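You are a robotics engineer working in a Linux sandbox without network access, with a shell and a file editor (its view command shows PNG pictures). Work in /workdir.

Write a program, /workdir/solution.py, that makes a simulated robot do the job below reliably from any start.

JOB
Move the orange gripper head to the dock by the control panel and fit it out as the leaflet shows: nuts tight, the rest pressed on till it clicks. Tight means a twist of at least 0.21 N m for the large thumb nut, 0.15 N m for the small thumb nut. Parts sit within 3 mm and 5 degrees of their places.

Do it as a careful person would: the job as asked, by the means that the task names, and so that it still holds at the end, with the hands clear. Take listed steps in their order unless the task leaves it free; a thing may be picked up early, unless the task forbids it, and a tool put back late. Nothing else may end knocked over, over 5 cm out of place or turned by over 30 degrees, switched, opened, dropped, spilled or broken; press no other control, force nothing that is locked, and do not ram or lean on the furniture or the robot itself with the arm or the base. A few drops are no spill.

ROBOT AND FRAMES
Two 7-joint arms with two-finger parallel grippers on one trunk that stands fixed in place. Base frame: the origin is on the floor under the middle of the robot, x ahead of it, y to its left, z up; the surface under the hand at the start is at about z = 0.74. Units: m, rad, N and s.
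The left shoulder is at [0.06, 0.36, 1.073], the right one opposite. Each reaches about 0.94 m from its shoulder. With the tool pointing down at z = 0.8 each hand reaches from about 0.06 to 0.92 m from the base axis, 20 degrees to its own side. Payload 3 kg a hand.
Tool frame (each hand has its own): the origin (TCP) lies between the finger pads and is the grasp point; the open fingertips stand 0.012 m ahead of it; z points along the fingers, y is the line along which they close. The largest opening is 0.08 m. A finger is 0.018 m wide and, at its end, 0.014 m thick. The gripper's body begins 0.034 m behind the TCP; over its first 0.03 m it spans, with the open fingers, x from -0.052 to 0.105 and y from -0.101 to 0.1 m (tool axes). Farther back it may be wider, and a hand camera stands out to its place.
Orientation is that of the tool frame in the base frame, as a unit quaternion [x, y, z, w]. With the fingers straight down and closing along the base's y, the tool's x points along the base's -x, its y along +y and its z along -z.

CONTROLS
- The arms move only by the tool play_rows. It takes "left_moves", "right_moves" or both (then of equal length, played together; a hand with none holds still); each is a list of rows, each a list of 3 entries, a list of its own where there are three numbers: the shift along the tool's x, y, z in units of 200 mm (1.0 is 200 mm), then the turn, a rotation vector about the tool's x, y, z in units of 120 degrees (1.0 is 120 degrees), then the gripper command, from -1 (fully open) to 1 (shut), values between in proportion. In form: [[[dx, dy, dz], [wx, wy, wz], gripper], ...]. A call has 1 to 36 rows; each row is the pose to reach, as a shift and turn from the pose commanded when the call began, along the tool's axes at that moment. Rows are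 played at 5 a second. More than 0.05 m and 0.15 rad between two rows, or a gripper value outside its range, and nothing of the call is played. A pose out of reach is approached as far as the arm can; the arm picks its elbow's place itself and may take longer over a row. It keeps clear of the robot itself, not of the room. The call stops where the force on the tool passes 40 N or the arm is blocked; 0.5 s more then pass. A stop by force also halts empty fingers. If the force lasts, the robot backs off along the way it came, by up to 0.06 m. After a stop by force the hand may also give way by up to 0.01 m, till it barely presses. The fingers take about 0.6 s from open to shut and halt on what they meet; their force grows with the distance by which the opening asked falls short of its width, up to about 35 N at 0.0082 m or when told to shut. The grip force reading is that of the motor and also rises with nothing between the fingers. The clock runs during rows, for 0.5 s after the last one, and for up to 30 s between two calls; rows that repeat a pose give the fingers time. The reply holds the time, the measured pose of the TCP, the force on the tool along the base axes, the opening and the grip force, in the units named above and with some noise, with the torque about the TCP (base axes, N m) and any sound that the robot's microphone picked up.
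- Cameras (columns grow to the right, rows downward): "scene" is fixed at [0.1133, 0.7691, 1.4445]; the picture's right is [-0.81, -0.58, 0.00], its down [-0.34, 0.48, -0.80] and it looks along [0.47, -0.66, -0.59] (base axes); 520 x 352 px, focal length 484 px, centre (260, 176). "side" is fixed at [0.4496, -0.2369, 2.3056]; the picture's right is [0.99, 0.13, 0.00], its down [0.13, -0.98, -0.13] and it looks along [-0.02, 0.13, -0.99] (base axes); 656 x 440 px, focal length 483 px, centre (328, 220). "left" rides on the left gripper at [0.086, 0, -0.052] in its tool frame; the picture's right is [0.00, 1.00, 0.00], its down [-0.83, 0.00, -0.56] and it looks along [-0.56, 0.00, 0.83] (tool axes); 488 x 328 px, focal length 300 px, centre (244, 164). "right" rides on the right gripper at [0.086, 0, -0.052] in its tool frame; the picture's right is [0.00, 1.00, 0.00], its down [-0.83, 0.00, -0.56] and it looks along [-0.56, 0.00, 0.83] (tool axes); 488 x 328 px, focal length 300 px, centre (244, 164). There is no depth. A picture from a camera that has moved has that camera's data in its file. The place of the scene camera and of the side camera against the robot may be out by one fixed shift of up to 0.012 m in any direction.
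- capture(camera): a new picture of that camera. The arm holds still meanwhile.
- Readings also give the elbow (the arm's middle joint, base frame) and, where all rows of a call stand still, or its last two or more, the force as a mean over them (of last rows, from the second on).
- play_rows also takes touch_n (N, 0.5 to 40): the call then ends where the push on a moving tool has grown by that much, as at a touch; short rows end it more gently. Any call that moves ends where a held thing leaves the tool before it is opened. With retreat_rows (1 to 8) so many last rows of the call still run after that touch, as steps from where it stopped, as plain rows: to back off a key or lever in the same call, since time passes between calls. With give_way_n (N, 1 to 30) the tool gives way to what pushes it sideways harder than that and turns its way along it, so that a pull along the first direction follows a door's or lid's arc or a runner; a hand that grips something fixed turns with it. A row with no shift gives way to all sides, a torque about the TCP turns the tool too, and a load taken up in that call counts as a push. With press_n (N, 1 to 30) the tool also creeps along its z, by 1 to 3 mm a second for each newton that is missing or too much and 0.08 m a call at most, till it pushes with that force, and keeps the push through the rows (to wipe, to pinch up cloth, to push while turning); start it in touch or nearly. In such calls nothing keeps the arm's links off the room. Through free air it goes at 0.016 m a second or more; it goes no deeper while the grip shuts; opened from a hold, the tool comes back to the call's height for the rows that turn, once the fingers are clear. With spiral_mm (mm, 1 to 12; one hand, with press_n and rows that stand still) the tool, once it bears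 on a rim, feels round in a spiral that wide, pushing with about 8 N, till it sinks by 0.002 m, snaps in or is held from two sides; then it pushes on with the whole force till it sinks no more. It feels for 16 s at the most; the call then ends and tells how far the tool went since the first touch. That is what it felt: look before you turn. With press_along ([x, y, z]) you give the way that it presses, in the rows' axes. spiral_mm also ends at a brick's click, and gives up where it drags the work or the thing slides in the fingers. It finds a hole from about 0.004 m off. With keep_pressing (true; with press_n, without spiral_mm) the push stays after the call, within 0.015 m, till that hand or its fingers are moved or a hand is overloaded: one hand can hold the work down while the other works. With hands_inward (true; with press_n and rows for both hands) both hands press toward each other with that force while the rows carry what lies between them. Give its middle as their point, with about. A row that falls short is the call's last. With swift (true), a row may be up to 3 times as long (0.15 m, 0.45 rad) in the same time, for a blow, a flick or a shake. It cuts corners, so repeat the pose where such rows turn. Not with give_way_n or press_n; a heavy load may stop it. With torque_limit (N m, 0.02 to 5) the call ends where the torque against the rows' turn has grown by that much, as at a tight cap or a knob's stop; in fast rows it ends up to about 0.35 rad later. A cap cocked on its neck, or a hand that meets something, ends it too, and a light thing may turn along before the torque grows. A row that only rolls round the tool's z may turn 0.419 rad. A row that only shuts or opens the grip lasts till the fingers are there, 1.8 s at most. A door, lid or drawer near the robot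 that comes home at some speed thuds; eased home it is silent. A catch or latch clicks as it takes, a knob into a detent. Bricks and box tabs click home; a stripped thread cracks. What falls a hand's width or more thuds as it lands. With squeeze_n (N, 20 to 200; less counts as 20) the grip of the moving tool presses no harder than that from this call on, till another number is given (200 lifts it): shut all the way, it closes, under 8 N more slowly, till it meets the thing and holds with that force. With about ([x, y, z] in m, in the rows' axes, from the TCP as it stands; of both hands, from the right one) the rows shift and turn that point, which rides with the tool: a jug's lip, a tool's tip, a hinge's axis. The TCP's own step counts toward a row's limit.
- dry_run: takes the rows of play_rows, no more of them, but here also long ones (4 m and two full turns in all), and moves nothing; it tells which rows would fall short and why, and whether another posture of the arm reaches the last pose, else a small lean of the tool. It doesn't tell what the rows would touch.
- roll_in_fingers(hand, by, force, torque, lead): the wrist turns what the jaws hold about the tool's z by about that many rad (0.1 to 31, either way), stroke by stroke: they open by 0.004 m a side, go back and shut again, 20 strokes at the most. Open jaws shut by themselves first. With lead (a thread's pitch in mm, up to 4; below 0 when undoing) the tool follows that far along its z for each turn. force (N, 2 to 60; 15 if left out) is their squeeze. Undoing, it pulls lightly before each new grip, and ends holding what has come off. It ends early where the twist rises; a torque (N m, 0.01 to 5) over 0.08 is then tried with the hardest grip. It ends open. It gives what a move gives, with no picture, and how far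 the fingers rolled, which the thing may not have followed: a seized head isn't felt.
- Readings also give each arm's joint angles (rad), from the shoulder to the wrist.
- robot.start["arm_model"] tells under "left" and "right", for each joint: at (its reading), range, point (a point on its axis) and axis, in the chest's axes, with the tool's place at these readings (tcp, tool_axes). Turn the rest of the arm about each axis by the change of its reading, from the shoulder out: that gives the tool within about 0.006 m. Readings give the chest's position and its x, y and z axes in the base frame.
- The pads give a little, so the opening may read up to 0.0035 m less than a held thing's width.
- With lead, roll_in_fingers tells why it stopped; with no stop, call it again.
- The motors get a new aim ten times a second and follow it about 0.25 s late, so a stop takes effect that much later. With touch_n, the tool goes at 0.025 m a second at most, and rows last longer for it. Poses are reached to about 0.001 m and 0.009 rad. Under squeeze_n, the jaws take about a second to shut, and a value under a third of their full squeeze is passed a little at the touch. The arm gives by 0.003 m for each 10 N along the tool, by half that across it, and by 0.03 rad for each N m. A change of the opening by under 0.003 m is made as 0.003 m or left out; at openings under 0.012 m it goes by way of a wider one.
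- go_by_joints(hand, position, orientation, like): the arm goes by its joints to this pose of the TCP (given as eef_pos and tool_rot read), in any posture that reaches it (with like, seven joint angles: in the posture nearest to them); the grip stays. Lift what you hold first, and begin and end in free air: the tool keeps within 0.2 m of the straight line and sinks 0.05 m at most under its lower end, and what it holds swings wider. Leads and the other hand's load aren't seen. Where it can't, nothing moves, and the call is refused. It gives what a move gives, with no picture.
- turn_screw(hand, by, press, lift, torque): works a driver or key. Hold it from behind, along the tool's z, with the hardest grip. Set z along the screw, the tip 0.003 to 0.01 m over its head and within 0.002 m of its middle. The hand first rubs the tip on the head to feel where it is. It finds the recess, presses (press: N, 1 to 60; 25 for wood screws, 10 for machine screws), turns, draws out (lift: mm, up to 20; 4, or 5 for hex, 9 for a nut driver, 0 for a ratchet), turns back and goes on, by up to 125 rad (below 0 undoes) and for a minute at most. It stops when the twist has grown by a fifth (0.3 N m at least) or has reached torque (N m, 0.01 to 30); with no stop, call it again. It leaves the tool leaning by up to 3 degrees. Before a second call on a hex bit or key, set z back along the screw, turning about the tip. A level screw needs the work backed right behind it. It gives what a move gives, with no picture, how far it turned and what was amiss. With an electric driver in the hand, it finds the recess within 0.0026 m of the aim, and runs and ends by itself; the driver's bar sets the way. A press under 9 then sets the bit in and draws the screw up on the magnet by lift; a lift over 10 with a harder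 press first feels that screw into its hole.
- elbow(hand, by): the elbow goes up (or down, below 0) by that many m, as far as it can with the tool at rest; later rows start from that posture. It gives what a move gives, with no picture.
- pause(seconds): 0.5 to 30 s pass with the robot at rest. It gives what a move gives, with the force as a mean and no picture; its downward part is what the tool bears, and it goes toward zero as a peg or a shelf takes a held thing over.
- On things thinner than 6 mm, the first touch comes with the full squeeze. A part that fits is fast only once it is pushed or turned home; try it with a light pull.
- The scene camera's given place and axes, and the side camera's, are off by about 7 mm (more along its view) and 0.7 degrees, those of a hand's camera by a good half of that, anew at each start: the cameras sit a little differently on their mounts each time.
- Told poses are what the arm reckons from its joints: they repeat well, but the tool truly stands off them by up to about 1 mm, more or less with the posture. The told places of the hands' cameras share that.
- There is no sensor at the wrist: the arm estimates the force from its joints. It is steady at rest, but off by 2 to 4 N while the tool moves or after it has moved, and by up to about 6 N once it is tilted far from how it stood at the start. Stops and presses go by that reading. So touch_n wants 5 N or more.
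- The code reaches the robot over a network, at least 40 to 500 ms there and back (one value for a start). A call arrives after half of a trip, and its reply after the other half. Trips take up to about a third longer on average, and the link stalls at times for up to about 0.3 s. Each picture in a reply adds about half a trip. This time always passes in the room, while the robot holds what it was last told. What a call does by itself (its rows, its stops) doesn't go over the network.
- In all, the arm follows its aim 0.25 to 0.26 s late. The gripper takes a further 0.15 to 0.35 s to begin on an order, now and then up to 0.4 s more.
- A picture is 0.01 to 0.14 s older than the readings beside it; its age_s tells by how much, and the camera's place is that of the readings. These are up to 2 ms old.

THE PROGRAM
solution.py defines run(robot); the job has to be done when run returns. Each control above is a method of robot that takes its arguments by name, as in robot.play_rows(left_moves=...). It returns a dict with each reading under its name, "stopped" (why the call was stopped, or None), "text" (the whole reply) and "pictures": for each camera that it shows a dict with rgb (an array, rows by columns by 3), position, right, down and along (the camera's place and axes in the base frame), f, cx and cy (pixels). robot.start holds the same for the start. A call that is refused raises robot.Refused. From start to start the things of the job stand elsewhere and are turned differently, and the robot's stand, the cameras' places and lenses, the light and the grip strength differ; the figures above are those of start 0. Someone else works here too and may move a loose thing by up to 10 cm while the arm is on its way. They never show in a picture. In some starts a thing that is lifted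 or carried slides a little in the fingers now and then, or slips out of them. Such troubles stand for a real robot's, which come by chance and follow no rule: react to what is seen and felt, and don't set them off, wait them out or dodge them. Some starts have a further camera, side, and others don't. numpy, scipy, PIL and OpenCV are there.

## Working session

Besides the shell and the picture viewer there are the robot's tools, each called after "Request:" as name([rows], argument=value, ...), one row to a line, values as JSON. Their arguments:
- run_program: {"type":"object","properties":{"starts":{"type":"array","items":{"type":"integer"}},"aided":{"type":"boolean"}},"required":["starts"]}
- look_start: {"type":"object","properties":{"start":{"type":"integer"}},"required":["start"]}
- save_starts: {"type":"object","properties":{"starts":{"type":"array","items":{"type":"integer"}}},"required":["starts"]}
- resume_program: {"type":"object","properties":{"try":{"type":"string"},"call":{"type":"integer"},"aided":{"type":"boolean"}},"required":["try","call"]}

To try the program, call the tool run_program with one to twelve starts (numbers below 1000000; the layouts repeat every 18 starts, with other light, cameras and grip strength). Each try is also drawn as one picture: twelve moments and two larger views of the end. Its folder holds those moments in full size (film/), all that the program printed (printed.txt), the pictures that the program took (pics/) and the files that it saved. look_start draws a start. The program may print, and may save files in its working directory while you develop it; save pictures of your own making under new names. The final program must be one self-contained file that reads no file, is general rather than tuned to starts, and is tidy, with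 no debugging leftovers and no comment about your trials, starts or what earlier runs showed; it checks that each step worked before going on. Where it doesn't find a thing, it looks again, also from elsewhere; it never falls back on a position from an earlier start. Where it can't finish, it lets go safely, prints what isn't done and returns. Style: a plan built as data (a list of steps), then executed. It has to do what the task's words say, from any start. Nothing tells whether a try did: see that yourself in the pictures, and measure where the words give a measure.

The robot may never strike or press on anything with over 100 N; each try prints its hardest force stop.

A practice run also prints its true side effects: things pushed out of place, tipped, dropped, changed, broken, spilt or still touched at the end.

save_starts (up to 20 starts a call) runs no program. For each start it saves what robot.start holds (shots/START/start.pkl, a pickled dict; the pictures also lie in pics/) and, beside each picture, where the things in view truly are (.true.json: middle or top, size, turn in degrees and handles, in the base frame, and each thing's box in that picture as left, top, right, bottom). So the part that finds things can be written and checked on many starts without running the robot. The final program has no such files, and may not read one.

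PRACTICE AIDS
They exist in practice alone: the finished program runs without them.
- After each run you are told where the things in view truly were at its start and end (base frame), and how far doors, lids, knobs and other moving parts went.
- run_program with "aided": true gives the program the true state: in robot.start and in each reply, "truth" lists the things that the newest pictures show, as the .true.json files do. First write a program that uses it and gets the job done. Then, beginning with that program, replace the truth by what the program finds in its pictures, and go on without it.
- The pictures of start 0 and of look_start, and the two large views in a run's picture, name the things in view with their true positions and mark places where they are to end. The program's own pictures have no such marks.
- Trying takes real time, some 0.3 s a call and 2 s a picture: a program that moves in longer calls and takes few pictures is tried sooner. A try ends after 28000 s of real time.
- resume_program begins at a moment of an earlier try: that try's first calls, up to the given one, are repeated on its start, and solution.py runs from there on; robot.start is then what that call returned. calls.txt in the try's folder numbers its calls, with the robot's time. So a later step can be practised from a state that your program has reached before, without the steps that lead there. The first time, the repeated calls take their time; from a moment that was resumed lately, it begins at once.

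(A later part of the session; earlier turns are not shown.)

```bash
cd /workdir; wc -l src/*.py; cat dev/b.sh; cat src/00_head.py src/05_shapes.py
```

```text
   93 src/00_head.py
  224 src/05_shapes.py
  184 src/10_arm.py
  231 src/20_vision.py
  125 src/30_find.py
   90 src/35_fallen.py
  171 src/40_bench.py
   58 src/45_plan.py
  253 src/47_choose.py
  510 src/50_job.py
 1939 total
#!/bin/bash
cd /workdir; cat src/*.py dev/rec.py "$@" > solution.py; python3 -m py_compile solution.py && echo built
"""Mount the orange gripper head on the dock and fit it out as the leaflet shows.

Both hand cameras are first calibrated on the dock's yellow marks. Every part is
then found by colour, measured by fitting its edges, measured again in the fingers,
and set in its place under force control. Lengths are in metres, angles in radians,
and a pose is a 4 x 4 matrix in the base frame.
"""
import itertools
import math
from contextlib import suppress
from dataclasses import dataclass, replace
from functools import cached_property

import cv2
import numpy as np
from scipy import ndimage
from scipy.optimize import least_squares
from scipy.spatial.transform import Rotation

TABLE = 0.74
DOCK_TOP = TABLE + 0.020


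class Trouble(Exception):
    """An attempt at a step did not work out."""


# ---------------------------------------------------------------- geometry

def pose(position=(0, 0, 0), rotvec=(0, 0, 0)):
    result = np.eye(4)
    result[:3, :3] = Rotation.from_rotvec(np.array(rotvec, float)).as_matrix()
    result[:3, 3] = position
    return result


def level(x, y, z, yaw=0.0):
    return pose((x, y, z), (0, 0, yaw))


def raised(frame, height):
    return level(0, 0, height) @ frame


def at_height(frame, z):
    return raised(frame, z - frame[2, 3])


def apply(frame, points):
    return np.asarray(points) @ frame[:3, :3].T + frame[:3, 3]


def inverse(frame):
    return np.linalg.inv(frame)


def rotvec_of(frame):
    return Rotation.from_matrix(frame[:3, :3]).as_rotvec()


def yaw_of(frame):
    return math.atan2(-frame[0, 1], frame[1, 1])


def tilt_of(frame):
    """The angle between the frame's z axis and the vertical, up or down."""
    return math.acos(min(1.0, abs(frame[2, 2])))


def wrap(angle, period=2 * math.pi):
    return (angle + period / 2) % period - period / 2


def length(vector):
    return float(np.linalg.norm(vector))


def apart(a, b):
    """The distance between two poses, seen from above."""
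    return length(a[:2, 3] - b[:2, 3])


DOWN = pose(rotvec=(0, math.pi, 0))


def tool_at(x, y, z, yaw=0.0, lean=0.0):
    """The tool pointing down; at yaw 0 its camera is on the robot's side, and a lean raises the camera."""
    return level(x, y, z, yaw) @ DOWN @ pose(rotvec=(0, lean, 0))


def straightened(tool):
    return tool_at(*tool[:3, 3], yaw_of(tool))


# ---------------------------------------------------------------- shapes

# Colour weights that are high inside a thing and low beside it; ANY takes every change of colour.
ANY, DARK, YELLOW = (0, 0, 0), (-0.33, -0.33, -0.33), (0.7, 0.3, -1.0)
BLUE, ORANGE = (-0.8, -0.2, 1.0), (0.8, -0.6, -0.2)


def millimetres(values):
    return np.array(values, float) / 1000


def block(x, y, z):
    """The corners of a box, from its ranges in mm."""
    return millimetres(list(itertools.product(x, y, z)))


def ring(radius, z, x=0, y=0, count=36):
    angles = np.linspace(0, 2 * math.pi, count, endpoint=False)
    return millimetres(np.column_stack([x + radius * np.cos(angles), y + radius * np.sin(angles),
                                        np.full(count, z)]))


def turned(*profile, x=0, y=0):
    """Points on a convex round piece, from pairs of radius and height in mm."""
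    return np.vstack([ring(radius, z, x, y) for radius, z in profile])


def rounded(corners, radius):
    directions = np.array([d for d in itertools.product((-1, -0.4, 0, 0.4, 1), repeat=3) if max(map(abs, d)) == 1])
    directions = directions / np.linalg.norm(directions, axis=1, keepdims=True)
    inner = corners - np.sign(corners - corners.mean(0)) * radius / 1000
    return (inner[:, None] + directions * radius / 1000).reshape(-1, 3)


def flat(z, *corners):
    return millimetres([(x, y, z) for x, y in corners])


@dataclass(eq=False)
class Edge:
    """A closed line to look for: a flat loop (anticlockwise as it is seen) or the outline of a convex piece."""
    points: np.ndarray
    tint: tuple
    solid: bool = False
    hidden_by: tuple = ()


@dataclass(eq=False)
class Kind:
    """A kind of part. Its frame lies in the middle of its foot, with z up.

    pieces are convex, each with a colour; the first is the one to recognise it and to grip it by.
    more_edges help to tell how it lies when it has fallen over.
    """
    name: str
    pieces: list
    colours: list
    edges: list
    width: float = 0.0
    grip_point: tuple = (0, 0, 0)
    symmetry: int = 24
    more_edges: tuple = ()

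    @property
    def round(self):
        return self.symmetry > 2

    @cached_property
    def spins(self):
        """Turns about its axis that leave it looking the same."""
        return [level(0, 0, 0, 2 * math.pi * i / self.symmetry) for i in range(self.symmetry)]

    @cached_property
    def points(self):
        return np.vstack(self.pieces)

    @cached_property
    def height(self):
        return self.points[:, 2].max()

    @cached_property
    def middles(self):
        return np.array([(piece.min(0) + piece.max(0)) / 2 for piece in self.pieces])

    @cached_property
    def centre(self):
        """The middle of what it is recognised by."""
        return self.middles[:1 if self.round else 2].mean(0)

    @cached_property
    def safe_tilt(self):
        """A tilt from which it falls back onto its foot."""
        return 0.7 * math.atan2(self.points[self.points[:, 2] == 0, 0].max(), 0.6 * self.height)


@dataclass(eq=False)
class Part:
    kind: Kind
    frame: np.ndarray
    score: float = 1.0

    @property
    def pieces(self):
        return [apply(self.frame, piece) for piece in self.kind.pieces]

    @property
    def middle(self):
        return apply(self.frame, (0, 0, self.kind.height / 2))

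    @property
    def bottom(self):
        return apply(self.frame, self.kind.points)[:, 2].min()

    @property
    def upright(self):
        return self.frame[2, 2] > math.cos(0.12)

    @property
    def standing(self):
        """Whether it stands upright on the bench itself."""
        return self.upright and abs(self.frame[2, 3] - TABLE) < 0.003

    @property
    def edges(self):
        return [*self.kind.edges, *(() if self.upright else self.kind.more_edges)]


def make_nut(name, diameter, height, foot, bore):
    body, collar = turned((diameter / 2, 4), (diameter / 2, height)), turned((foot / 2, 0), (foot / 2, 4))
    edges = [Edge(body, YELLOW, True, (collar,)), Edge(collar, YELLOW, True, (body,))]
    top, bottom = ring(bore / 2, height), ring(bore / 2, 0)[::-1]
    return Kind(name, [body, collar, top, bottom], ["yellow", "yellow", "dark", "dark"], edges,
                diameter / 1000, (0, 0, 0.019), more_edges=(Edge(top, DARK), Edge(bottom, DARK)))


def make_tip():
    body = turned((8, 0), (8, 32), (6.2, 34))
    return Kind("black finger tip", [body], ["black"], [Edge(body, DARK, True)], 0.016, (0, 0, 0.027))


def make_coupling():
    sleeve, neck, cap = turned((9, 0), (9, 25)), turned((7.5, 25), (7.5, 32)), turned((7, 32), (7, 34))
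    edges = [Edge(sleeve, BLUE, True, (neck, cap)), Edge(cap, BLUE, True, (sleeve,))]
    return Kind("blue air coupling", [sleeve, neck, cap], ["blue", "any", "blue"], edges, 0.018, (0, 0, 0.029))


def make_pusher():
    cap, foot = turned((16, 30), (16, 39), (15, 40)), turned((8.5, 0), (8.5, 16))
    spring = turned((7, 16), (7, 30))
    edges = [Edge(cap, YELLOW, True, (foot, spring)), Edge(foot, DARK, True, (cap, spring))]
    return Kind("yellow part pusher", [cap, foot, spring], ["yellow", "dark", "any"], edges, 0.032, (0, 0, 0.036))


def make_finger():
    top = flat(14, (-25, -39), (-9.5, -39), (-9.5, -11), (25, -11), (25, 11), (-9.5, 11), (-9.5, 39), (-25, 39))
    pins = tuple(turned((4, 14), (4, 28), x=-17, y=y) for y in (-30, 30))
    pieces = [block((-9.5, 25), (-11, 11), (0, 14)), block((-25, -9.5), (-39, 39), (0, 14)), *pins]
    holes = [(3, -2), (3.5, 14)]
    edges = [Edge(top, ANY, False, pins), *(Edge(ring(radius, 14, x), DARK, False, pins) for radius, x in holes)]
    more = [Edge(piece, ANY, True, tuple(other for other in pieces if other is not piece)) for piece in pieces]
    more += [Edge(ring(radius, 0, x)[::-1], DARK) for radius, x in holes]
    return Kind("gripper finger", pieces, ["any"] * 4, edges, 0.022, (0.005, 0, 0.015), 1, tuple(more))


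def make_head():
    body = rounded(block((-69, 69), (-28, 28), (0, 55)), 3)
    bar = block((-16, 16), (-84, 84), (0, 8))
    ends = tuple(block((69 * s, 108 * s), (-15, 15), (0, 30)) for s in (-1, 1))
    jaws = tuple(block((14.5 * s, 69 * s), (-11, 11), (55, 61)) for s in (-1, 1))
    studs = tuple(turned((3, 61), (3, 87), x=58 * s) for s in (-1, 1))
    pins = (turned((4.5, 55), (4.5, 68)), *(turned((2.5, 61), (2.5, 68), x=42 * s) for s in (-1, 1)))
    nipples = tuple(turned((3.5, 30), (3.5, 43), x=93 * s) for s in (-1, 1))
    edges = [Edge(body, ORANGE, True, (*jaws, *studs, *ends)),
             Edge(flat(8, (-16, -84), (16, -84), (16, 84), (-16, 84)), ANY, False, (body,))]
    edges += [Edge(ring(4.5, 8, y=68 * s), DARK, False, (body,)) for s in (-1, 1)]
    edges += [Edge(jaw, tuple(-w for w in ORANGE), True, (*studs, *pins)) for jaw in jaws]
    pieces = [body, bar, *ends, *jaws, *studs, *pins, *nipples]
    colours = ["orange"] + ["any"] * (len(pieces) - 3) + ["yellow"] * 2
    return Kind("orange gripper head", pieces, colours, edges, 0.056, (0, 0, 0.049), 2)


def make_dock():
    """The dock's frame lies in the middle of its top."""
    marks = [flat(0, (-6, -17), (6, -17), (6, 17), (-6, 17)) + middle for middle in MARK_MIDDLES]
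    tabs = [block((55 * s, 85 * s), (85 * t, 104 * t), (-20, -15)) for s in (-1, 1) for t in (-1, 1)]
    pieces = [block((-95, 95), (-85, 85), (-20, 0)), *tabs, *(turned((4, 0), (4, 21), x=x) for x in (-68, 68))]
    return Kind("dock", pieces + marks, ["any"] * len(pieces) + ["yellow"] * 4,
                [Edge(mark, (0.6, 0.5, -0.3)) for mark in marks])


def make_panel():
    """The control panel, whose screen leans back; its frame lies on the bench under the screen's middle."""
    screen = apply(pose((0, 0, 0.0885), (0, -0.89, 0)), flat(0, (-85, -130), (85, -130), (85, 130), (-85, 130)))
    pieces = [block((x, x + 5), (-131, 131), (0, min(158, 93 + 1.235 * x))) for x in range(-54, 75, 5)]
    return Kind("control panel", pieces, ["any"] * len(pieces), [Edge(screen, ANY)])


def make_tray():
    pieces = [block((-90, 90), (-62, 62), (0, 12)), block((-82, 82), (-82, 82), (0, 6)),
              *(turned((4, 12), (4, 22), x=x) for x in (-68, 68))]
    return Kind("tray", pieces, ["any"] * 4, [Edge(flat(12, (-90, -62), (90, -62), (90, 62), (-90, 62)), DARK)])


MARK_MIDDLES = millimetres(list(itertools.product((-88, 88), (-67, 67), (0,))))
DOCK, HEAD, FINGER = make_dock(), make_head(), make_finger()
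PUSHER, TIP, COUPLING = make_pusher(), make_tip(), make_coupling()
LARGE_NUT = make_nut("large thumb nut", 30, 20, 20, 8)
SMALL_NUT = make_nut("small thumb nut", 21, 18, 14, 6)
SMALL_KINDS = (LARGE_NUT, SMALL_NUT, FINGER, PUSHER, TIP, COUPLING)
# The rest of the station, in the dock's frame.
FIXTURES = [Part(make_panel(), level(0.215, -0.05, -0.02)), Part(make_tray(), level(-0.03, 0.31, -0.02))]


def finger_pieces(opening):
    """The robot's own two fingers, in the tool frame."""
    half = opening * 500
    pieces = []
    for s in (-1, 1):
        pieces.append(block((-9, 9), (half * s, (half + 14.5) * s), (-6, 12)))
        pieces.append(np.vstack([block((-9, 9), ((half + 8) * s, (half + 14.5) * s), (-6,)),
                                 block((-10, 10), ((half + 10) * s, (half + 27) * s), (-34, -24))]))
    return pieces
```

```bash
cd /workdir; cat src/10_arm.py
```

```text
# ---------------------------------------------------------------- arms

CAMERA_LEAN = 0.5975
CAMERA_ON_TOOL = pose((0.0865, 0.0, -0.0526), (0, -CAMERA_LEAN, 0)) @ level(0, 0, 0, math.pi / 2)
UPPER_ARM, FOREARM, FOREARM_KINK, WRIST_OFFSET, HAND_LENGTH = 0.326, 0.393, 0.21, 0.088, 0.207
FULL_OPENING = 0.08
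SHUT = 0.0
REACH = 0.7
WRIST_RANGE = 2.65
TRAVEL_Z = 0.95
EASY_JOINTS = [-0.44, -0.68, 0.0, 2.75, 0.0, 1.06, -0.44]


class Arm:
    """One arm with its gripper and its camera."""

    def __init__(self, robot, name):
        self.robot, self.name = robot, name
        self.side = 1 if name == "left" else -1
        self.shoulder = np.array([0.06, 0.36 * self.side, 1.073])
        self.home = tool_at(0.36, 0.5 * self.side, 1.05)
        self.asked_opening = FULL_OPENING
        self.mount = np.eye(4)
        self.bench_tones = None
        self.load, self.load_width = None, 0.0
        self.heard = ""
        self.note(robot.start)

    def note(self, reply):
        self.pose = pose(reply[self.name + "_eef_pos"],
                         Rotation.from_quat(reply[self.name + "_tool_rot"]).as_rotvec())
        self.opening = reply[self.name + "_opening"]
        self.joints = reply[self.name + "_joint angles"]
        self.heard += str(reply.get("heard", ""))
        return reply

    @property
    def carried(self):
        """The load in the base frame; self.load has it in the tool frame."""
        return Part(self.load.kind, self.pose @ self.load.frame)

    @property
    def holding(self):
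        return self.load is not None and abs(self.opening - self.load_width) < 0.003

    @property
    def contorted(self):
        return abs(self.joints[2]) > 1.2 or abs(self.joints[4]) > 2.2 or self.joints[5] < -0.3

    def is_at(self, tool, within):
        error = inverse(tool) @ self.pose
        return length(error[:3, 3]) < within and length(rotvec_of(error)) < 0.05

    def reach(self, tool):
        """The line from the shoulder to the end of the forearm, for this pose."""
        line = apply(tool, (0, 0, -HAND_LENGTH)) - self.shoulder
        outward = line - (line @ tool[:3, 2]) * tool[:3, 2]
        return line - WRIST_OFFSET * outward / length(outward)

    def within_reach(self, tool, spare=0.0):
        line = self.reach(tool)
        return pose(-max(0.0, length(line) - REACH + spare) * line * (1, 1, 0) / length(line[:2])) @ tool

    def bearing(self, frame):
        x, y, _ = frame[:3, 3] - self.shoulder
        return math.atan2(y, x)

    def wrist(self, tool):
        """How far this pose turns the wrist from the middle of its range."""
        return wrap(yaw_of(tool) - self.bearing(tool) + self.side * math.pi / 4)

    def forearm(self, tool):
        """The forearm's frame for this pose, with the elbow up: x points to the wrist and z upwards."""
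        x, y, z = self.reach(tool)
        span = length((x, y, z))
        corner = math.acos(np.clip((span ** 2 + FOREARM ** 2 - UPPER_ARM ** 2) / (2 * span * FOREARM), -1, 1))
        slope = corner + FOREARM_KINK - math.asin(z / span)
        return level(0, 0, 0, math.atan2(y, x)) @ pose(rotvec=(0, slope, 0))

    def strain(self, tool):
        """How awkward this pose is for the arm; the tool had best bend down from the forearm, in its plane."""
        stretch, wrist = length(self.reach(tool)), self.wrist(tool)
        if stretch > REACH or abs(wrist) > WRIST_RANGE:
            return math.inf
        forearm = self.forearm(tool)
        _, aside, up = tool[:3, 2] @ forearm[:3, :3]
        if tilt_of(tool) > 0.1:
            x, y, _ = forearm[:3, 0] @ tool[:3, :3]
            wrist += wrap(math.atan2(-y, -x) + self.side * math.pi / 4 - wrist)
        excesses = np.array([stretch - 0.625, abs(wrist) - WRIST_RANGE, up, abs(aside) - 0.5])
        return 0.03 * wrist ** 2 + 3 * tilt_of(tool) + np.maximum(0, excesses) @ (20, 40, 30, 30)

    def raise_elbow(self):
        """Bring the elbow back up if it has drifted to one side."""
        if abs(self.joints[2]) > 0.4:
            with suppress(self.robot.Refused):
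                self.note(self.robot.elbow(hand=self.name, by=0.3))

    def unwind(self):
        """Take up an easy posture again, at the home pose."""
        with suppress(self.robot.Refused):
            self.note(self.robot.go_by_joints(hand=self.name, position=self.home[:3, 3].tolist(), like=EASY_JOINTS,
                                              orientation=Rotation.from_matrix(self.home[:3, :3]).as_quat().tolist()))

    def rows(self, steps, **options):
        """Play steps, each a pose relative to the commanded one and an opening."""
        rows = [[(step[:3, 3] / 0.2).tolist(), (rotvec_of(step) / math.radians(120)).tolist(),
                 1 - 2 * float(opening) / FULL_OPENING] for step, opening in steps]
        self.asked_opening = steps[-1][1]
        return self.note(self.robot.play_rows(**{self.name + "_moves": rows}, **options))

    def path(self, start, goal, stride):
        """Poses on the straight line to goal, the wrist turning the way that its range allows."""
        shift = goal[:3, 3] - start[:3, 3]
        swing = (self.wrist(goal) + self.bearing(goal)) - (self.wrist(start) + self.bearing(start))
        if abs(wrap(swing)) < 0.5:
            swing = wrap(swing)
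        rest = rotvec_of(inverse(level(0, 0, 0, swing) @ start) @ goal)
        count = max(1, math.ceil(length(shift) / stride), math.ceil((abs(swing) + length(rest)) / 0.135))
        poses = []
        for part in np.arange(1, count + 1) / count:
            frame = level(0, 0, 0, swing * part) @ start @ pose(rotvec=rest * part)
            frame[:3, 3] = start[:3, 3] + shift * part
            poses.append(frame)
        return poses

    def follow(self, stops, stride=0.04, **options):
        """Move through stops, each a pose and an opening; tells whether nothing stopped the hand."""
        steps, last = [], self.pose
        for frame, opening in stops:
            steps += [(between, opening) for between in self.path(last, frame, stride)]
            last = frame
        while steps:
            back = inverse(self.pose)
            turns = [length(rotvec_of(back @ frame)) for frame, _ in steps[:36]]
            count = next((i for i, turn in enumerate(turns) if turn > 2.8), len(turns))
            if self.rows([(back @ frame, opening) for frame, opening in steps[:count]], **options)["stopped"]:
                return False
            steps = steps[count:]
            if steps:
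                steps[:1] = [(between, steps[0][1]) for between in self.path(self.pose, steps[0][0], 0.048)]
        return True

    def move(self, goal, stride=0.04, **options):
        return self.follow([(goal, self.asked_opening)], stride, **options)

    def settle(self, goal, within=0.0004):
        """Move to goal and take out what the arm falls short by."""
        for _ in range(4):
            if not self.move(goal, 0.012):
                raise Trouble("the hand met something")
            error = inverse(goal) @ self.pose
            if length(error[:2, 3]) < within and abs(error[2, 3]) < 0.0015 and length(rotvec_of(error)) < 0.008:
                return
        if length(error[:3, 3]) > 0.002 or length(rotvec_of(error)) > 0.02:
            raise Trouble("the hand cannot get there")

    def grip(self, opening):
        self.rows([(np.eye(4), opening)])

    def feel_in(self, force):
        """Push down, feeling round for the hole."""
        self.rows([(np.eye(4), self.asked_opening)] * 2, press_n=force, spiral_mm=4)

    def press(self, force):
        self.rows([(np.eye(4), self.asked_opening)] * 12, press_n=force)

    def roll(self, angle, thread):
        """One stroke in the fingers; tells whether the twist rose."""
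        reply = self.note(self.robot.roll_in_fingers(hand=self.name, by=angle, force=15, torque=1.3 * thread.torque,
                                                     lead=1000 * thread.pitch))
        self.asked_opening = self.opening
        return "twist" in (reply["stopped"] or "")

    def aimed_at(self, point, distance, yaw, lean):
        """The tool pose whose camera has the point in its middle, pulled within reach."""
        tool = tool_at(0, 0, 0, yaw, lean)
        tool[:3, 3] = np.asarray(point) - apply(tool @ CAMERA_ON_TOOL, (0, 0, distance))
        return self.within_reach(tool, 0.04)

    def look(self):
        return Shot(self.robot.capture(camera=self.name)["pictures"][self.name], self)
```

```bash
cd /workdir; cat src/20_vision.py src/30_find.py src/35_fallen.py
```

```text
# ---------------------------------------------------------------- pictures

def disc(radius):
    return cv2.getStructuringElement(cv2.MORPH_ELLIPSE, (2 * radius + 1, 2 * radius + 1))


class Shot:
    """A hand camera's picture, with the pose of the tool that it was taken from."""

    def __init__(self, picture, arm):
        self.arm, self.opening = arm, arm.opening
        self.rgb = np.asarray(picture["rgb"], np.float32)
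        self.focal = picture["f"]
        self.centre = np.array([picture["cx"], picture["cy"]]) - 0.5
        axes = np.column_stack([picture["right"], picture["down"], picture["along"]])
        self.tool = pose(rotvec=Rotation.from_matrix(axes).as_rotvec()) @ inverse(CAMERA_ON_TOOL)
        self.tool[:3, 3] = arm.pose[:3, 3]
        self.ignored = np.zeros(self.rgb.shape[:2], np.uint8)

    @property
    def camera(self):
        return self.tool @ CAMERA_ON_TOOL @ self.arm.mount

    def project(self, points):
        camera = self.camera
        local = (np.asarray(points) - camera[:3, 3]) @ camera[:3, :3]
        return self.centre + self.focal * local[..., :2] / np.maximum(local[..., 2:], 1e-3)

    def rays(self, pixels):
        flat = (np.asarray(pixels, float) - self.centre) / self.focal
        return np.concatenate([flat, np.ones_like(flat[..., :1])], -1) @ self.camera[:3, :3].T

    def on_plane(self, pixels, z):
        rays, origin = self.rays(pixels), self.camera[:3, 3]
        return origin + rays * (z - origin[2]) / np.minimum(rays[..., 2:], -1e-3)

    def hull(self, points):
        return cv2.convexHull(self.project(points).astype(np.float32))[:, 0]

    def outside(self, pixels, points, margin):
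        """Which pixels lie clear of the convex piece that the points span."""
        hull = self.hull(points)
        return np.array([cv2.pointPolygonTest(hull, (float(u), float(v)), True) < -margin for u, v in pixels], bool)

    def shows(self, pixels, margin=4):
        """Which pixels lie inside the picture and clear of the robot's fingers."""
        size = np.array(self.rgb.shape[1::-1])
        return ((pixels > margin) & (pixels < size - 1 - margin)).all(-1) & (self.sample(self.blind, pixels) == 0)

    @staticmethod
    def sample(image, pixels, how=cv2.INTER_LINEAR):
        grid = np.asarray(pixels, np.float32).reshape(len(pixels), -1, 2)
        values = cv2.remap(image, grid[..., 0], grid[..., 1], how, borderMode=cv2.BORDER_REPLICATE)
        return values.reshape(np.shape(pixels)[:-1] + image.shape[2:])

    def paint(self, pieces, corner=0, shape=None):
        """A mask of the pieces, over the whole picture or a window of it."""
        mask = np.zeros(shape or self.rgb.shape[:2], np.uint8)
        for points in pieces:
            corners = np.clip(self.hull(points) - corner, -20000, 20000)
            cv2.fillConvexPoly(mask, np.round(corners * 8).astype(np.int32), 1, shift=3)
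        return mask

    @cached_property
    def blind(self):
        mask = self.paint([apply(self.tool, piece) for piece in finger_pieces(self.opening)])
        return cv2.dilate(mask, disc(3))

    @cached_property
    def raw_tones(self):
        """Redness, blueness and brightness, all logarithmic."""
        red, green, blue = np.moveaxis(cv2.GaussianBlur(self.rgb, (0, 0), 0.7) + 4, 2, 0)
        return np.log(np.dstack([red / green, blue / green, (red + green + blue) / 3]))

    @cached_property
    def bench_tones(self):
        """The bench's tones: those known for this camera, or else of the yellowest wide and dull area."""
        tones = cv2.blur(self.raw_tones, (5, 5))[::3, ::3].reshape(-1, 3)
        guess = self.arm.bench_tones
        if guess is None:
            dull = tones[(tones[:, 2] > 3.9) & (abs(tones[:, 0]) < 0.3) & (abs(tones[:, 1] + 0.15) < 0.45)]
            guess = np.median(dull[dull[:, 1] <= np.percentile(dull[:, 1], 30)], 0) if len(dull) else tones.mean(0)
        alike = (abs(tones - guess) < (0.06, 0.08, 0.6)).all(1)
        return np.median(tones[alike], 0) if alike.mean() > 0.1 else guess

    @cached_property
    def balanced(self):
        """The picture scaled so that the bench is a middling grey."""
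        red, blue, bright = self.bench_tones
        return self.rgb * np.exp(np.float32([-red, 0, -blue]) + 4.8 - bright)

    @cached_property
    def masks(self):
        """Colours, judged against the bench."""
        tones = self.raw_tones - self.bench_tones
        red, blue, bright = np.moveaxis(cv2.blur(tones, (3, 3)), 2, 0)
        bench = (abs(red) < 0.05) & (blue > -0.13) & (blue < 0.05) & (bright > -1.3) & (self.rgb.min(2) < 235)
        weight = (bench & (abs(bright) < 0.7)).astype(np.float32)
        light = cv2.GaussianBlur(weight * bright, (0, 0), 20) / (cv2.GaussianBlur(weight, (0, 0), 20) + 0.02)
        red, blue, bright = np.moveaxis(tones, 2, 0)
        bright = bright - light
        bench &= (bright > -0.8) & (bright < 0.25)
        masks = {"bench": bench, "any": ~bench, "dark": bright < -0.6,
                 "yellow": (blue < -0.25) & (red > -0.2) & (red < 0.45) & (bright > -1.5),
                 "orange": (red > 0.5) & (bright > -1.2),
                 "blue": (blue > 0.42) & (red < -0.15) & (bright > -1.4),
                 "black": (bright < -0.9) & (abs(blue - 0.1) < 0.4)}
        return {name: (mask & (self.blind == 0)).astype(np.uint8) for name, mask in masks.items()}

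    def discount(self, parts, colour):
        """Ignore the known parts that might pass for this colour, and count the dock's bare top as bench."""
        dock = parts[0]
        pieces = [pair for part in parts for pair in zip(part.pieces, part.kind.colours)]
        others = cv2.dilate(self.paint([piece for piece, _ in pieces[1:]]), disc(2))
        top = cv2.erode(self.paint([dock.pieces[0][1::2]]), disc(2)) > (others | self.blind)
        alike = [piece for piece, shade in pieces if colour != "yellow" or shade == colour]
        self.ignored = cv2.dilate(self.paint(alike), disc(2)) & ~top
        if top.sum() > 300:
            bare = top & (abs(self.raw_tones - np.median(self.raw_tones[top], 0) + (0, 0, 0.2))
                          < (0.1, 0.12, 0.45)).all(2)
            for name, mask in self.masks.items():
                mask[bare] = name == "bench"
        for mask in self.masks.values():
            mask[self.ignored > 0] = 0

    def blobs(self, colour, least=25, known=0):
        """The patches of one colour outside the known mask, each as an array of pixels."""
        mask = cv2.morphologyEx(self.masks[colour] * (known == 0), cv2.MORPH_CLOSE, disc(1))
        _, labels, stats, _ = cv2.connectedComponentsWithStats(cv2.morphologyEx(mask, cv2.MORPH_OPEN, disc(1)))
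        return [np.argwhere(labels == label)[:, ::-1].astype(float)
                for label in range(1, len(stats)) if stats[label, cv2.CC_STAT_AREA] >= least]


# ---------------------------------------------------------------- fitting edges

# The spread of a value that a fit is not to change.
FIXED = 1e-4


def edge_samples(shot, frame, edges, covers=()):
    """Visible points along the edges in the thing's frame, with their inward normals in the picture and tints."""
    samples = []
    for edge in edges:
        corners = edge.points
        if edge.solid:
            pixels = shot.project(apply(frame, corners)).astype(np.float32)
            corners = corners[cv2.convexHull(pixels, clockwise=True, returnPoints=False)[:, 0]]
        elif cv2.contourArea(shot.project(apply(frame, corners)).astype(np.float32), oriented=True) > 0:
            continue
        corners = np.vstack([corners, corners[:1]])
        pixels = shot.project(apply(frame, corners))
        run = np.r_[0, np.cumsum(np.linalg.norm(np.diff(pixels, axis=0), axis=1))]
        stops = np.linspace(0, run[-1], int(np.clip(run[-1] / 3, 16, 110)), endpoint=False)
        points, before, after = (np.column_stack([np.interp(stops + shift, run, c, period=run[-1]) for c in corners.T])
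                                 for shift in (0, -1.5, 1.5))
        pixels = shot.project(apply(frame, points))
        along = shot.project(apply(frame, after)) - shot.project(apply(frame, before))
        along /= np.linalg.norm(along, axis=1, keepdims=True) + 1e-9
        keep = shot.shows(pixels)
        for piece in [apply(frame, piece) for piece in edge.hidden_by] + list(covers):
            keep &= shot.outside(pixels, piece, 1.5)
        samples.append(np.hstack([points, along[:, ::-1] * (1, -1), np.tile(edge.tint, (len(points), 1))])[keep])
    return np.vstack(samples + [np.zeros((0, 8))])


def seek_edges(shot, frame, samples, reach):
    """The strongest edge within reach pixels across each sample, and whether there is one."""
    pixels, normals, tints = shot.project(apply(frame, samples[:, :3])), samples[:, 3:5], samples[:, 5:]
    offsets = np.arange(-reach - 1, reach + 1.01, 0.25)
    across = pixels[:, None] + offsets[:, None] * normals[:, None]
    sideways = (normals[:, ::-1] * (1, -1))[:, None]
    profile = sum(shot.sample(shot.balanced, across + k * sideways, cv2.INTER_CUBIC) for k in (-1, 0, 1)) / 3
    change, offsets = profile[:, 6:] - profile[:, :-6], offsets[3:-3]
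    strength = np.where(tints.any(1)[:, None], (change * tints[:, None]).sum(2), np.linalg.norm(change, axis=2) / 2)
    padded = np.pad(strength, ((0, 0), (1, 1)), constant_values=np.inf)
    peaks = (strength >= padded[:, :-2]) & (strength >= padded[:, 2:])
    best = np.clip(np.argmax(peaks * strength * np.exp(-0.5 * (offsets / reach) ** 2), 1), 1, len(offsets) - 2)
    rows = np.arange(len(best))
    left, middle, right = (strength[rows, best + k] for k in (-1, 0, 1))
    offset = offsets[best] + 0.25 * np.clip((left - right) / (2 * (left - 2 * middle + right) - 1e-6), -1, 1)
    return pixels + offset[:, None] * normals, peaks[rows, best] & (middle > 7)


def fit_edges(shots, edges, place, spread, reaches, covers=()):
    """Find the parameters for which place(parameters, shot) lays the edges onto those in the pictures.

    They start at zero and are expected within their spread. Also gives the share of
    the visible edges that was found where it should be.
    """
    spread = np.asarray(spread, float)
    scaled, share = np.zeros(len(spread)), 0.0
    for reach in reaches:
        seen, total = [], 0
        for shot in shots:
            frame = place(scaled * spread, shot)
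            samples = edge_samples(shot, frame, edges, covers)
            total += len(samples)
            if len(samples):
                pixels, found = seek_edges(shot, frame, samples, reach)
                seen.append((shot, samples[found], pixels[found]))
        if sum(len(samples) for _, samples, _ in seen) < 8:
            return scaled * spread, 0.0
        scale = max(0.5, reach / 4)

        def misses(values):
            return np.concatenate([((shot.project(apply(frame, samples[:, :3])) - pixels) * samples[:, 3:5]).sum(1)
                                   for shot, samples, pixels in seen for frame in [place(values * spread, shot)]])

        def cost(values):
            miss = misses(values) / scale
            return np.r_[0.5 * np.sign(miss) * np.sqrt(np.log1p(miss ** 2)), values]

        scaled = least_squares(cost, scaled, max_nfev=12, ftol=1e-4, diff_step=None).x
        share = np.sum(abs(misses(scaled)) < 1.2) / total
    return scaled * spread, float(share)


def nudged(frame, change, pivot=(0, 0, 0)):
    """The frame shifted and turned (about a pivot of its own) along the base's axes."""
    middle = apply(frame, pivot)
    return pose(middle + change[:3], change[3:6]) @ pose(-middle) @ frame


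def fit_pose(shots, edges, guess, shift, turn, reaches=(6, 3, 2), covers=()):
    """A thing's pose from its edges; shift and turn tell how far off the guess may be on each base axis."""
    pivot = edges[0].points.mean(0)
    spread = np.r_[np.broadcast_to(shift, 3), np.broadcast_to(turn, 3)]
    change, share = fit_edges(shots, edges, lambda values, _: nudged(guess, values, pivot), spread, reaches, covers)
    return nudged(guess, change, pivot), share


# ---------------------------------------------------------------- finding things

def find_dock(shots):
    """The dock's rough pose from the yellow marks on its corners, or None."""
    marks = []
    for shot in shots:
        for blob in shot.blobs("yellow", 60):
            spots = shot.on_plane(blob, DOCK_TOP)[:, :2].astype(np.float32)
            short, long = sorted(cv2.minAreaRect(spots)[1])
            if 0.006 < short < 0.017 and 0.027 < long < 0.041:
                marks.append(spots.mean(0))
    best, best_count = None, 2
    for a, b in itertools.permutations(marks, 2):
        for i, j in itertools.combinations(range(4), 2):
            seen, known = b - a, (MARK_MIDDLES[j] - MARK_MIDDLES[i])[:2]
            yaw = wrap(math.atan2(seen[1], seen[0]) - math.atan2(known[1], known[0]))
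            if abs(length(seen) - length(known)) > 0.012 or abs(yaw) > 0.5:
                continue
            dock = level(*(a + b) / 2, DOCK_TOP, yaw) @ pose(-(MARK_MIDDLES[i] + MARK_MIDDLES[j]) / 2)
            gaps = [min(length(mark - middle[:2]) for mark in marks) for middle in apply(dock, MARK_MIDDLES)]
            count = sum(1 - gap / 0.05 for gap in gaps if gap < 0.015)
            if count > best_count:
                best, best_count = dock, count
    return best


def calibrate(arm, shots, guess):
    """Fit how the camera sits on the hand, together with the dock's pose as this arm reckons it."""
    def place(values, _):
        arm.mount = pose(values[:3], values[3:6])
        return nudged(guess, values[6:])

    spread = [0.004, 0.004, 0.008] + [0.008] * 3 + [0.01, 0.01, 0.0005, 0.0005, 0.0005, 0.03]
    values, share = fit_edges(shots, DOCK.edges, place, spread, (14, 10, 6, 3, 2, 2))
    return place(values, None), share


def find_fixtures(shots, dock):
    """The control panel and the tray, where their edges are seen beside the dock."""
    fits = [(part.kind, *fit_pose(shots, part.kind.edges, dock @ part.frame, (0.004, 0.004, FIXED), (FIXED, FIXED, 0.02)))
            for part in FIXTURES]
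    return [Part(kind, frame, share) for kind, frame, share in fits if share > 0.25]


def find_head(shots):
    """The head's rough pose from its orange body, or None."""
    best, best_score = None, 0.0
    for shot in shots:
        for blob in shot.blobs("orange", 500):
            spots = shot.on_plane(blob, TABLE + 0.05)[:, :2].astype(np.float32)
            middle, sides, angle = cv2.minAreaRect(spots)
            yaw = math.radians(angle + (90 if sides[0] < sides[1] else 0))
            if 0.1 < max(sides) < 0.2 and 0.045 < min(sides) < 0.11:
                guess = level(*middle, TABLE + 0.006, yaw)
                frame, score = fit_head([shot], guess)
                score *= shot.shows(shot.project(apply(frame, HEAD.pieces[0]))).mean()
                if score > best_score:
                    best, best_score = frame, score
    return best


def fit_head(shots, guess):
    rough, _ = fit_pose(shots, HEAD.edges[:1], guess, (0.01, 0.01, 0.004), 0.08, (16, 8))
    return fit_pose(shots, HEAD.edges, rough, 0.005, 0.08, (8, 5, 3, 2))


def likeness(shot, part):
    """How well the picture's colours match the part and the bare bench round it, from 0 to 1."""
    pieces = part.pieces
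    pixels = shot.project(np.vstack(pieces))
    if shot.shows(pixels, 1).mean() < 0.9:
        return 0.0
    rim = max(4, round(np.ptp(pixels, axis=0).max() / 10))
    corner = np.maximum(pixels.min(0).astype(int) - rim - 2, 0)
    window = np.s_[corner[1]:int(pixels[:, 1].max()) + rim + 3, corner[0]:int(pixels[:, 0].max()) + rim + 3]
    masks = {name: mask[window] for name, mask in shot.masks.items()}
    inside, agreed = np.zeros_like(masks["any"]), np.zeros(masks["any"].shape)
    eye = shot.camera[:3, 3]
    for piece, colour in sorted(zip(pieces, part.kind.colours), key=lambda pair: -length(pair[0].mean(0) - eye)):
        area = shot.paint([piece], corner, inside.shape) > 0
        inside[area] = 1
        agreed[area] = 0.5 * masks["any"][area] + 0.5 * masks[colour][area]
    beside = cv2.dilate(inside, disc(rim + 1)) > cv2.dilate(inside, disc(1))
    bare = min(1.0, (masks["bench"] | shot.ignored[window])[beside].mean() / 0.5)
    area = inside.sum() - 0.8 * (inside & shot.ignored[window]).sum()
    return bare * agreed.sum() / (area + masks[part.kind.colours[0]][beside].sum())


def placed_at(shot, kind, rest, pixel):
    """The part resting so on the bench that the piece to recognise it by is seen at this pixel."""
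    middle = apply(rest, kind.centre)
    return Part(kind, pose(shot.on_plane(pixel, TABLE + middle[2]) - middle) @ rest)


def rests(kind):
    return [level(0, 0, 0, yaw) for yaw in ([0] if kind.round else np.arange(0, 2 * math.pi, math.pi / 12))]


def measured(shot, part, reaches=(5, 3, 2)):
    """The resting part, moved to where its edges are in the picture, with a score for the match."""
    turn = FIXED if part.kind.round and tilt_of(part.frame) < 0.1 else 0.15
    frame, share = fit_pose([shot], part.kind.edges, part.frame, (0.004, 0.004, FIXED), (FIXED, FIXED, turn), reaches)
    part = Part(part.kind, frame)
    part.score = likeness(shot, part) * min(1.0, 0.4 + 0.75 * share)
    return part


def find_parts(shot, fixed):
    """The small parts in a picture, apart from those that are fixed in place."""
    known = cv2.dilate(shot.paint([piece for part in fixed for piece in part.pieces]), disc(3))
    found = []
    for colour in ("yellow", "blue", "black", "any"):
        for blob in shot.blobs(colour, known=known):
            size = np.ptp(shot.on_plane(blob, TABLE + 0.015), axis=0).max()
            if not (0.045 < size < 0.13 if colour == "any" else 0.01 < size < 0.08):
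                continue
            options = [placed_at(shot, kind, rest, blob.mean(0))
                       for kind in SMALL_KINDS if kind.colours[0] == colour for rest in rests(kind)]
            for part in options:
                part.score = likeness(shot, part)
            options.sort(key=lambda part: -part.score)
            options = [measured(shot, part) for part in options[:2] if part.score > max(0.35, options[0].score - 0.2)]
            found += sorted(options, key=lambda part: -part.score)[:1]
    return [part for part in found if part.score > 0.45]


# ---------------------------------------------------------------- parts that may lie in any way

def lumps(shots, colour, near):
    """The middles of the things of this colour that the pictures agree on, those nearest to a point first."""
    steps = np.arange(-0.12, 0.121, 0.004)
    grid = np.stack(np.meshgrid(near[0] + steps, near[1] + steps, TABLE + np.arange(0.002, 0.11, 0.004)), -1)
    ayes, noes = 0, 0
    for shot in shots:
        pixels = shot.project(grid)
        coloured = shot.sample(cv2.dilate(shot.masks[colour], disc(2)), pixels, cv2.INTER_NEAREST) > 0
        judged = shot.shows(pixels) & (shot.sample(shot.ignored, pixels, cv2.INTER_NEAREST) == 0)
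        ayes, noes = ayes + (judged & coloured), noes + (judged & ~coloured)
    labels, count = ndimage.label((ayes >= 2) & (ayes > 3 * noes))
    cells = [grid[labels == label] for label in range(1, count + 1)]
    return sorted((lump.mean(0) for lump in cells if 40 < len(lump) < 4000), key=lambda spot: length(spot - near))


def orientations(kind):
    """Turns that cover all the ways in which a part may lie."""
    axes = [level(0, 0, 0, 2.4 * i) @ pose(rotvec=(0, math.acos(z), 0)) for i, z in enumerate(np.linspace(1, -1, 60))]
    return [axis @ yaw for axis in axes for yaw in rests(kind)[::2]]


def turn_between(a, b):
    """The angle between two parts of one kind."""
    if a.kind.round:
        return math.acos(np.clip(a.frame[:3, 2] @ b.frame[:3, 2], -1, 1))
    return length(rotvec_of(inverse(a.frame) @ b.frame))


def matched(shots, kind, frame):
    return Part(kind, frame, np.mean([likeness(shot, Part(kind, frame)) for shot in shots]))


def climbed(shots, part):
    """The part, shifted and turned step by step to where its colours match best."""
    for size in (1, 1, 1, 0.5, 0.5, 0.25):
        for change in np.diag([0.003] * 3 + [0.15] * 3) * size:
            tries = [matched(shots, part.kind, nudged(part.frame, way * change, part.kind.centre)) for way in (1, -1)]
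            part = max(part, *tries, key=lambda option: option.score)
    return part


def rested(shots, part):
    """The part where its edges are, set down on the bench or the dock, with a score for all of that."""
    kind = part.kind
    frame, share = fit_pose(shots, [*kind.edges, *kind.more_edges], part.frame, 0.003, 0.15, (5, 3, 2))
    part = matched(shots, kind, frame)
    gap = min((part.bottom - floor for floor in (TABLE, DOCK_TOP)), key=abs)
    part.score = (part.score + share) / 2 - 30 * min(abs(gap), 0.004)
    if part.standing:
        part.frame = level(*part.middle[:2], TABLE, yaw_of(frame))
    elif kind.round:
        x, y, z = frame[:3, 2]
        part.frame = level(*frame[:3, 3], math.atan2(y, x)) @ pose(rotvec=(0, math.acos(np.clip(z, -1, 1)), 0))
    return part


def identify(shots, kind, near):
    """The part of this kind that close pictures show near a point, however it lies, or None."""
    for spot in lumps(shots, kind.colours[0], near)[:3]:
        guesses = sorted((matched(shots, kind, pose(spot) @ turn @ pose(-kind.centre)) for turn in orientations(kind)),
                         key=lambda guess: -guess.score)
        fits = []
        while guesses and len(fits) < 6:
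            fits.append(rested(shots, climbed(shots, guesses[0])))
            guesses = [guess for guess in guesses if turn_between(guess, guesses[0]) > 0.9]
        best = max(fits, key=lambda fit: fit.score)
        for change in np.vstack([np.eye(6)[3:], -np.eye(6)[3:]]) * 0.25:
            again = rested(shots, Part(kind, nudged(best.frame, change, kind.centre)))
            best = max(best, again, key=lambda fit: fit.score)
        fits.append(best)  #dev
        note("identify", kind=kind.name, spot=spot, fits=[(f.frame, f.frame[2, 2], f.score) for f in fits])  #dev
        if best.score > 0.55:
            return best
    return None


def hints(shots, kind):
    """The places where wide pictures show something like a part of this kind, the likeliest first."""
    guesses = []
    for shot in shots:
        for blob in shot.blobs(kind.colours[0]):
            if 0.4 < np.ptp(shot.on_plane(blob, TABLE), axis=0).max() / np.ptp(kind.points, axis=0).max() < 2.2:
                options = [placed_at(shot, kind, turn, blob.mean(0)) for turn in orientations(kind)]
                guesses.append((max(likeness(shot, part) for part in options),
                                shot.on_plane(blob.mean(0), TABLE + 0.015)))
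    return [spot for score, spot in sorted(guesses, key=lambda guess: -guess[0]) if score > 0.35]
```

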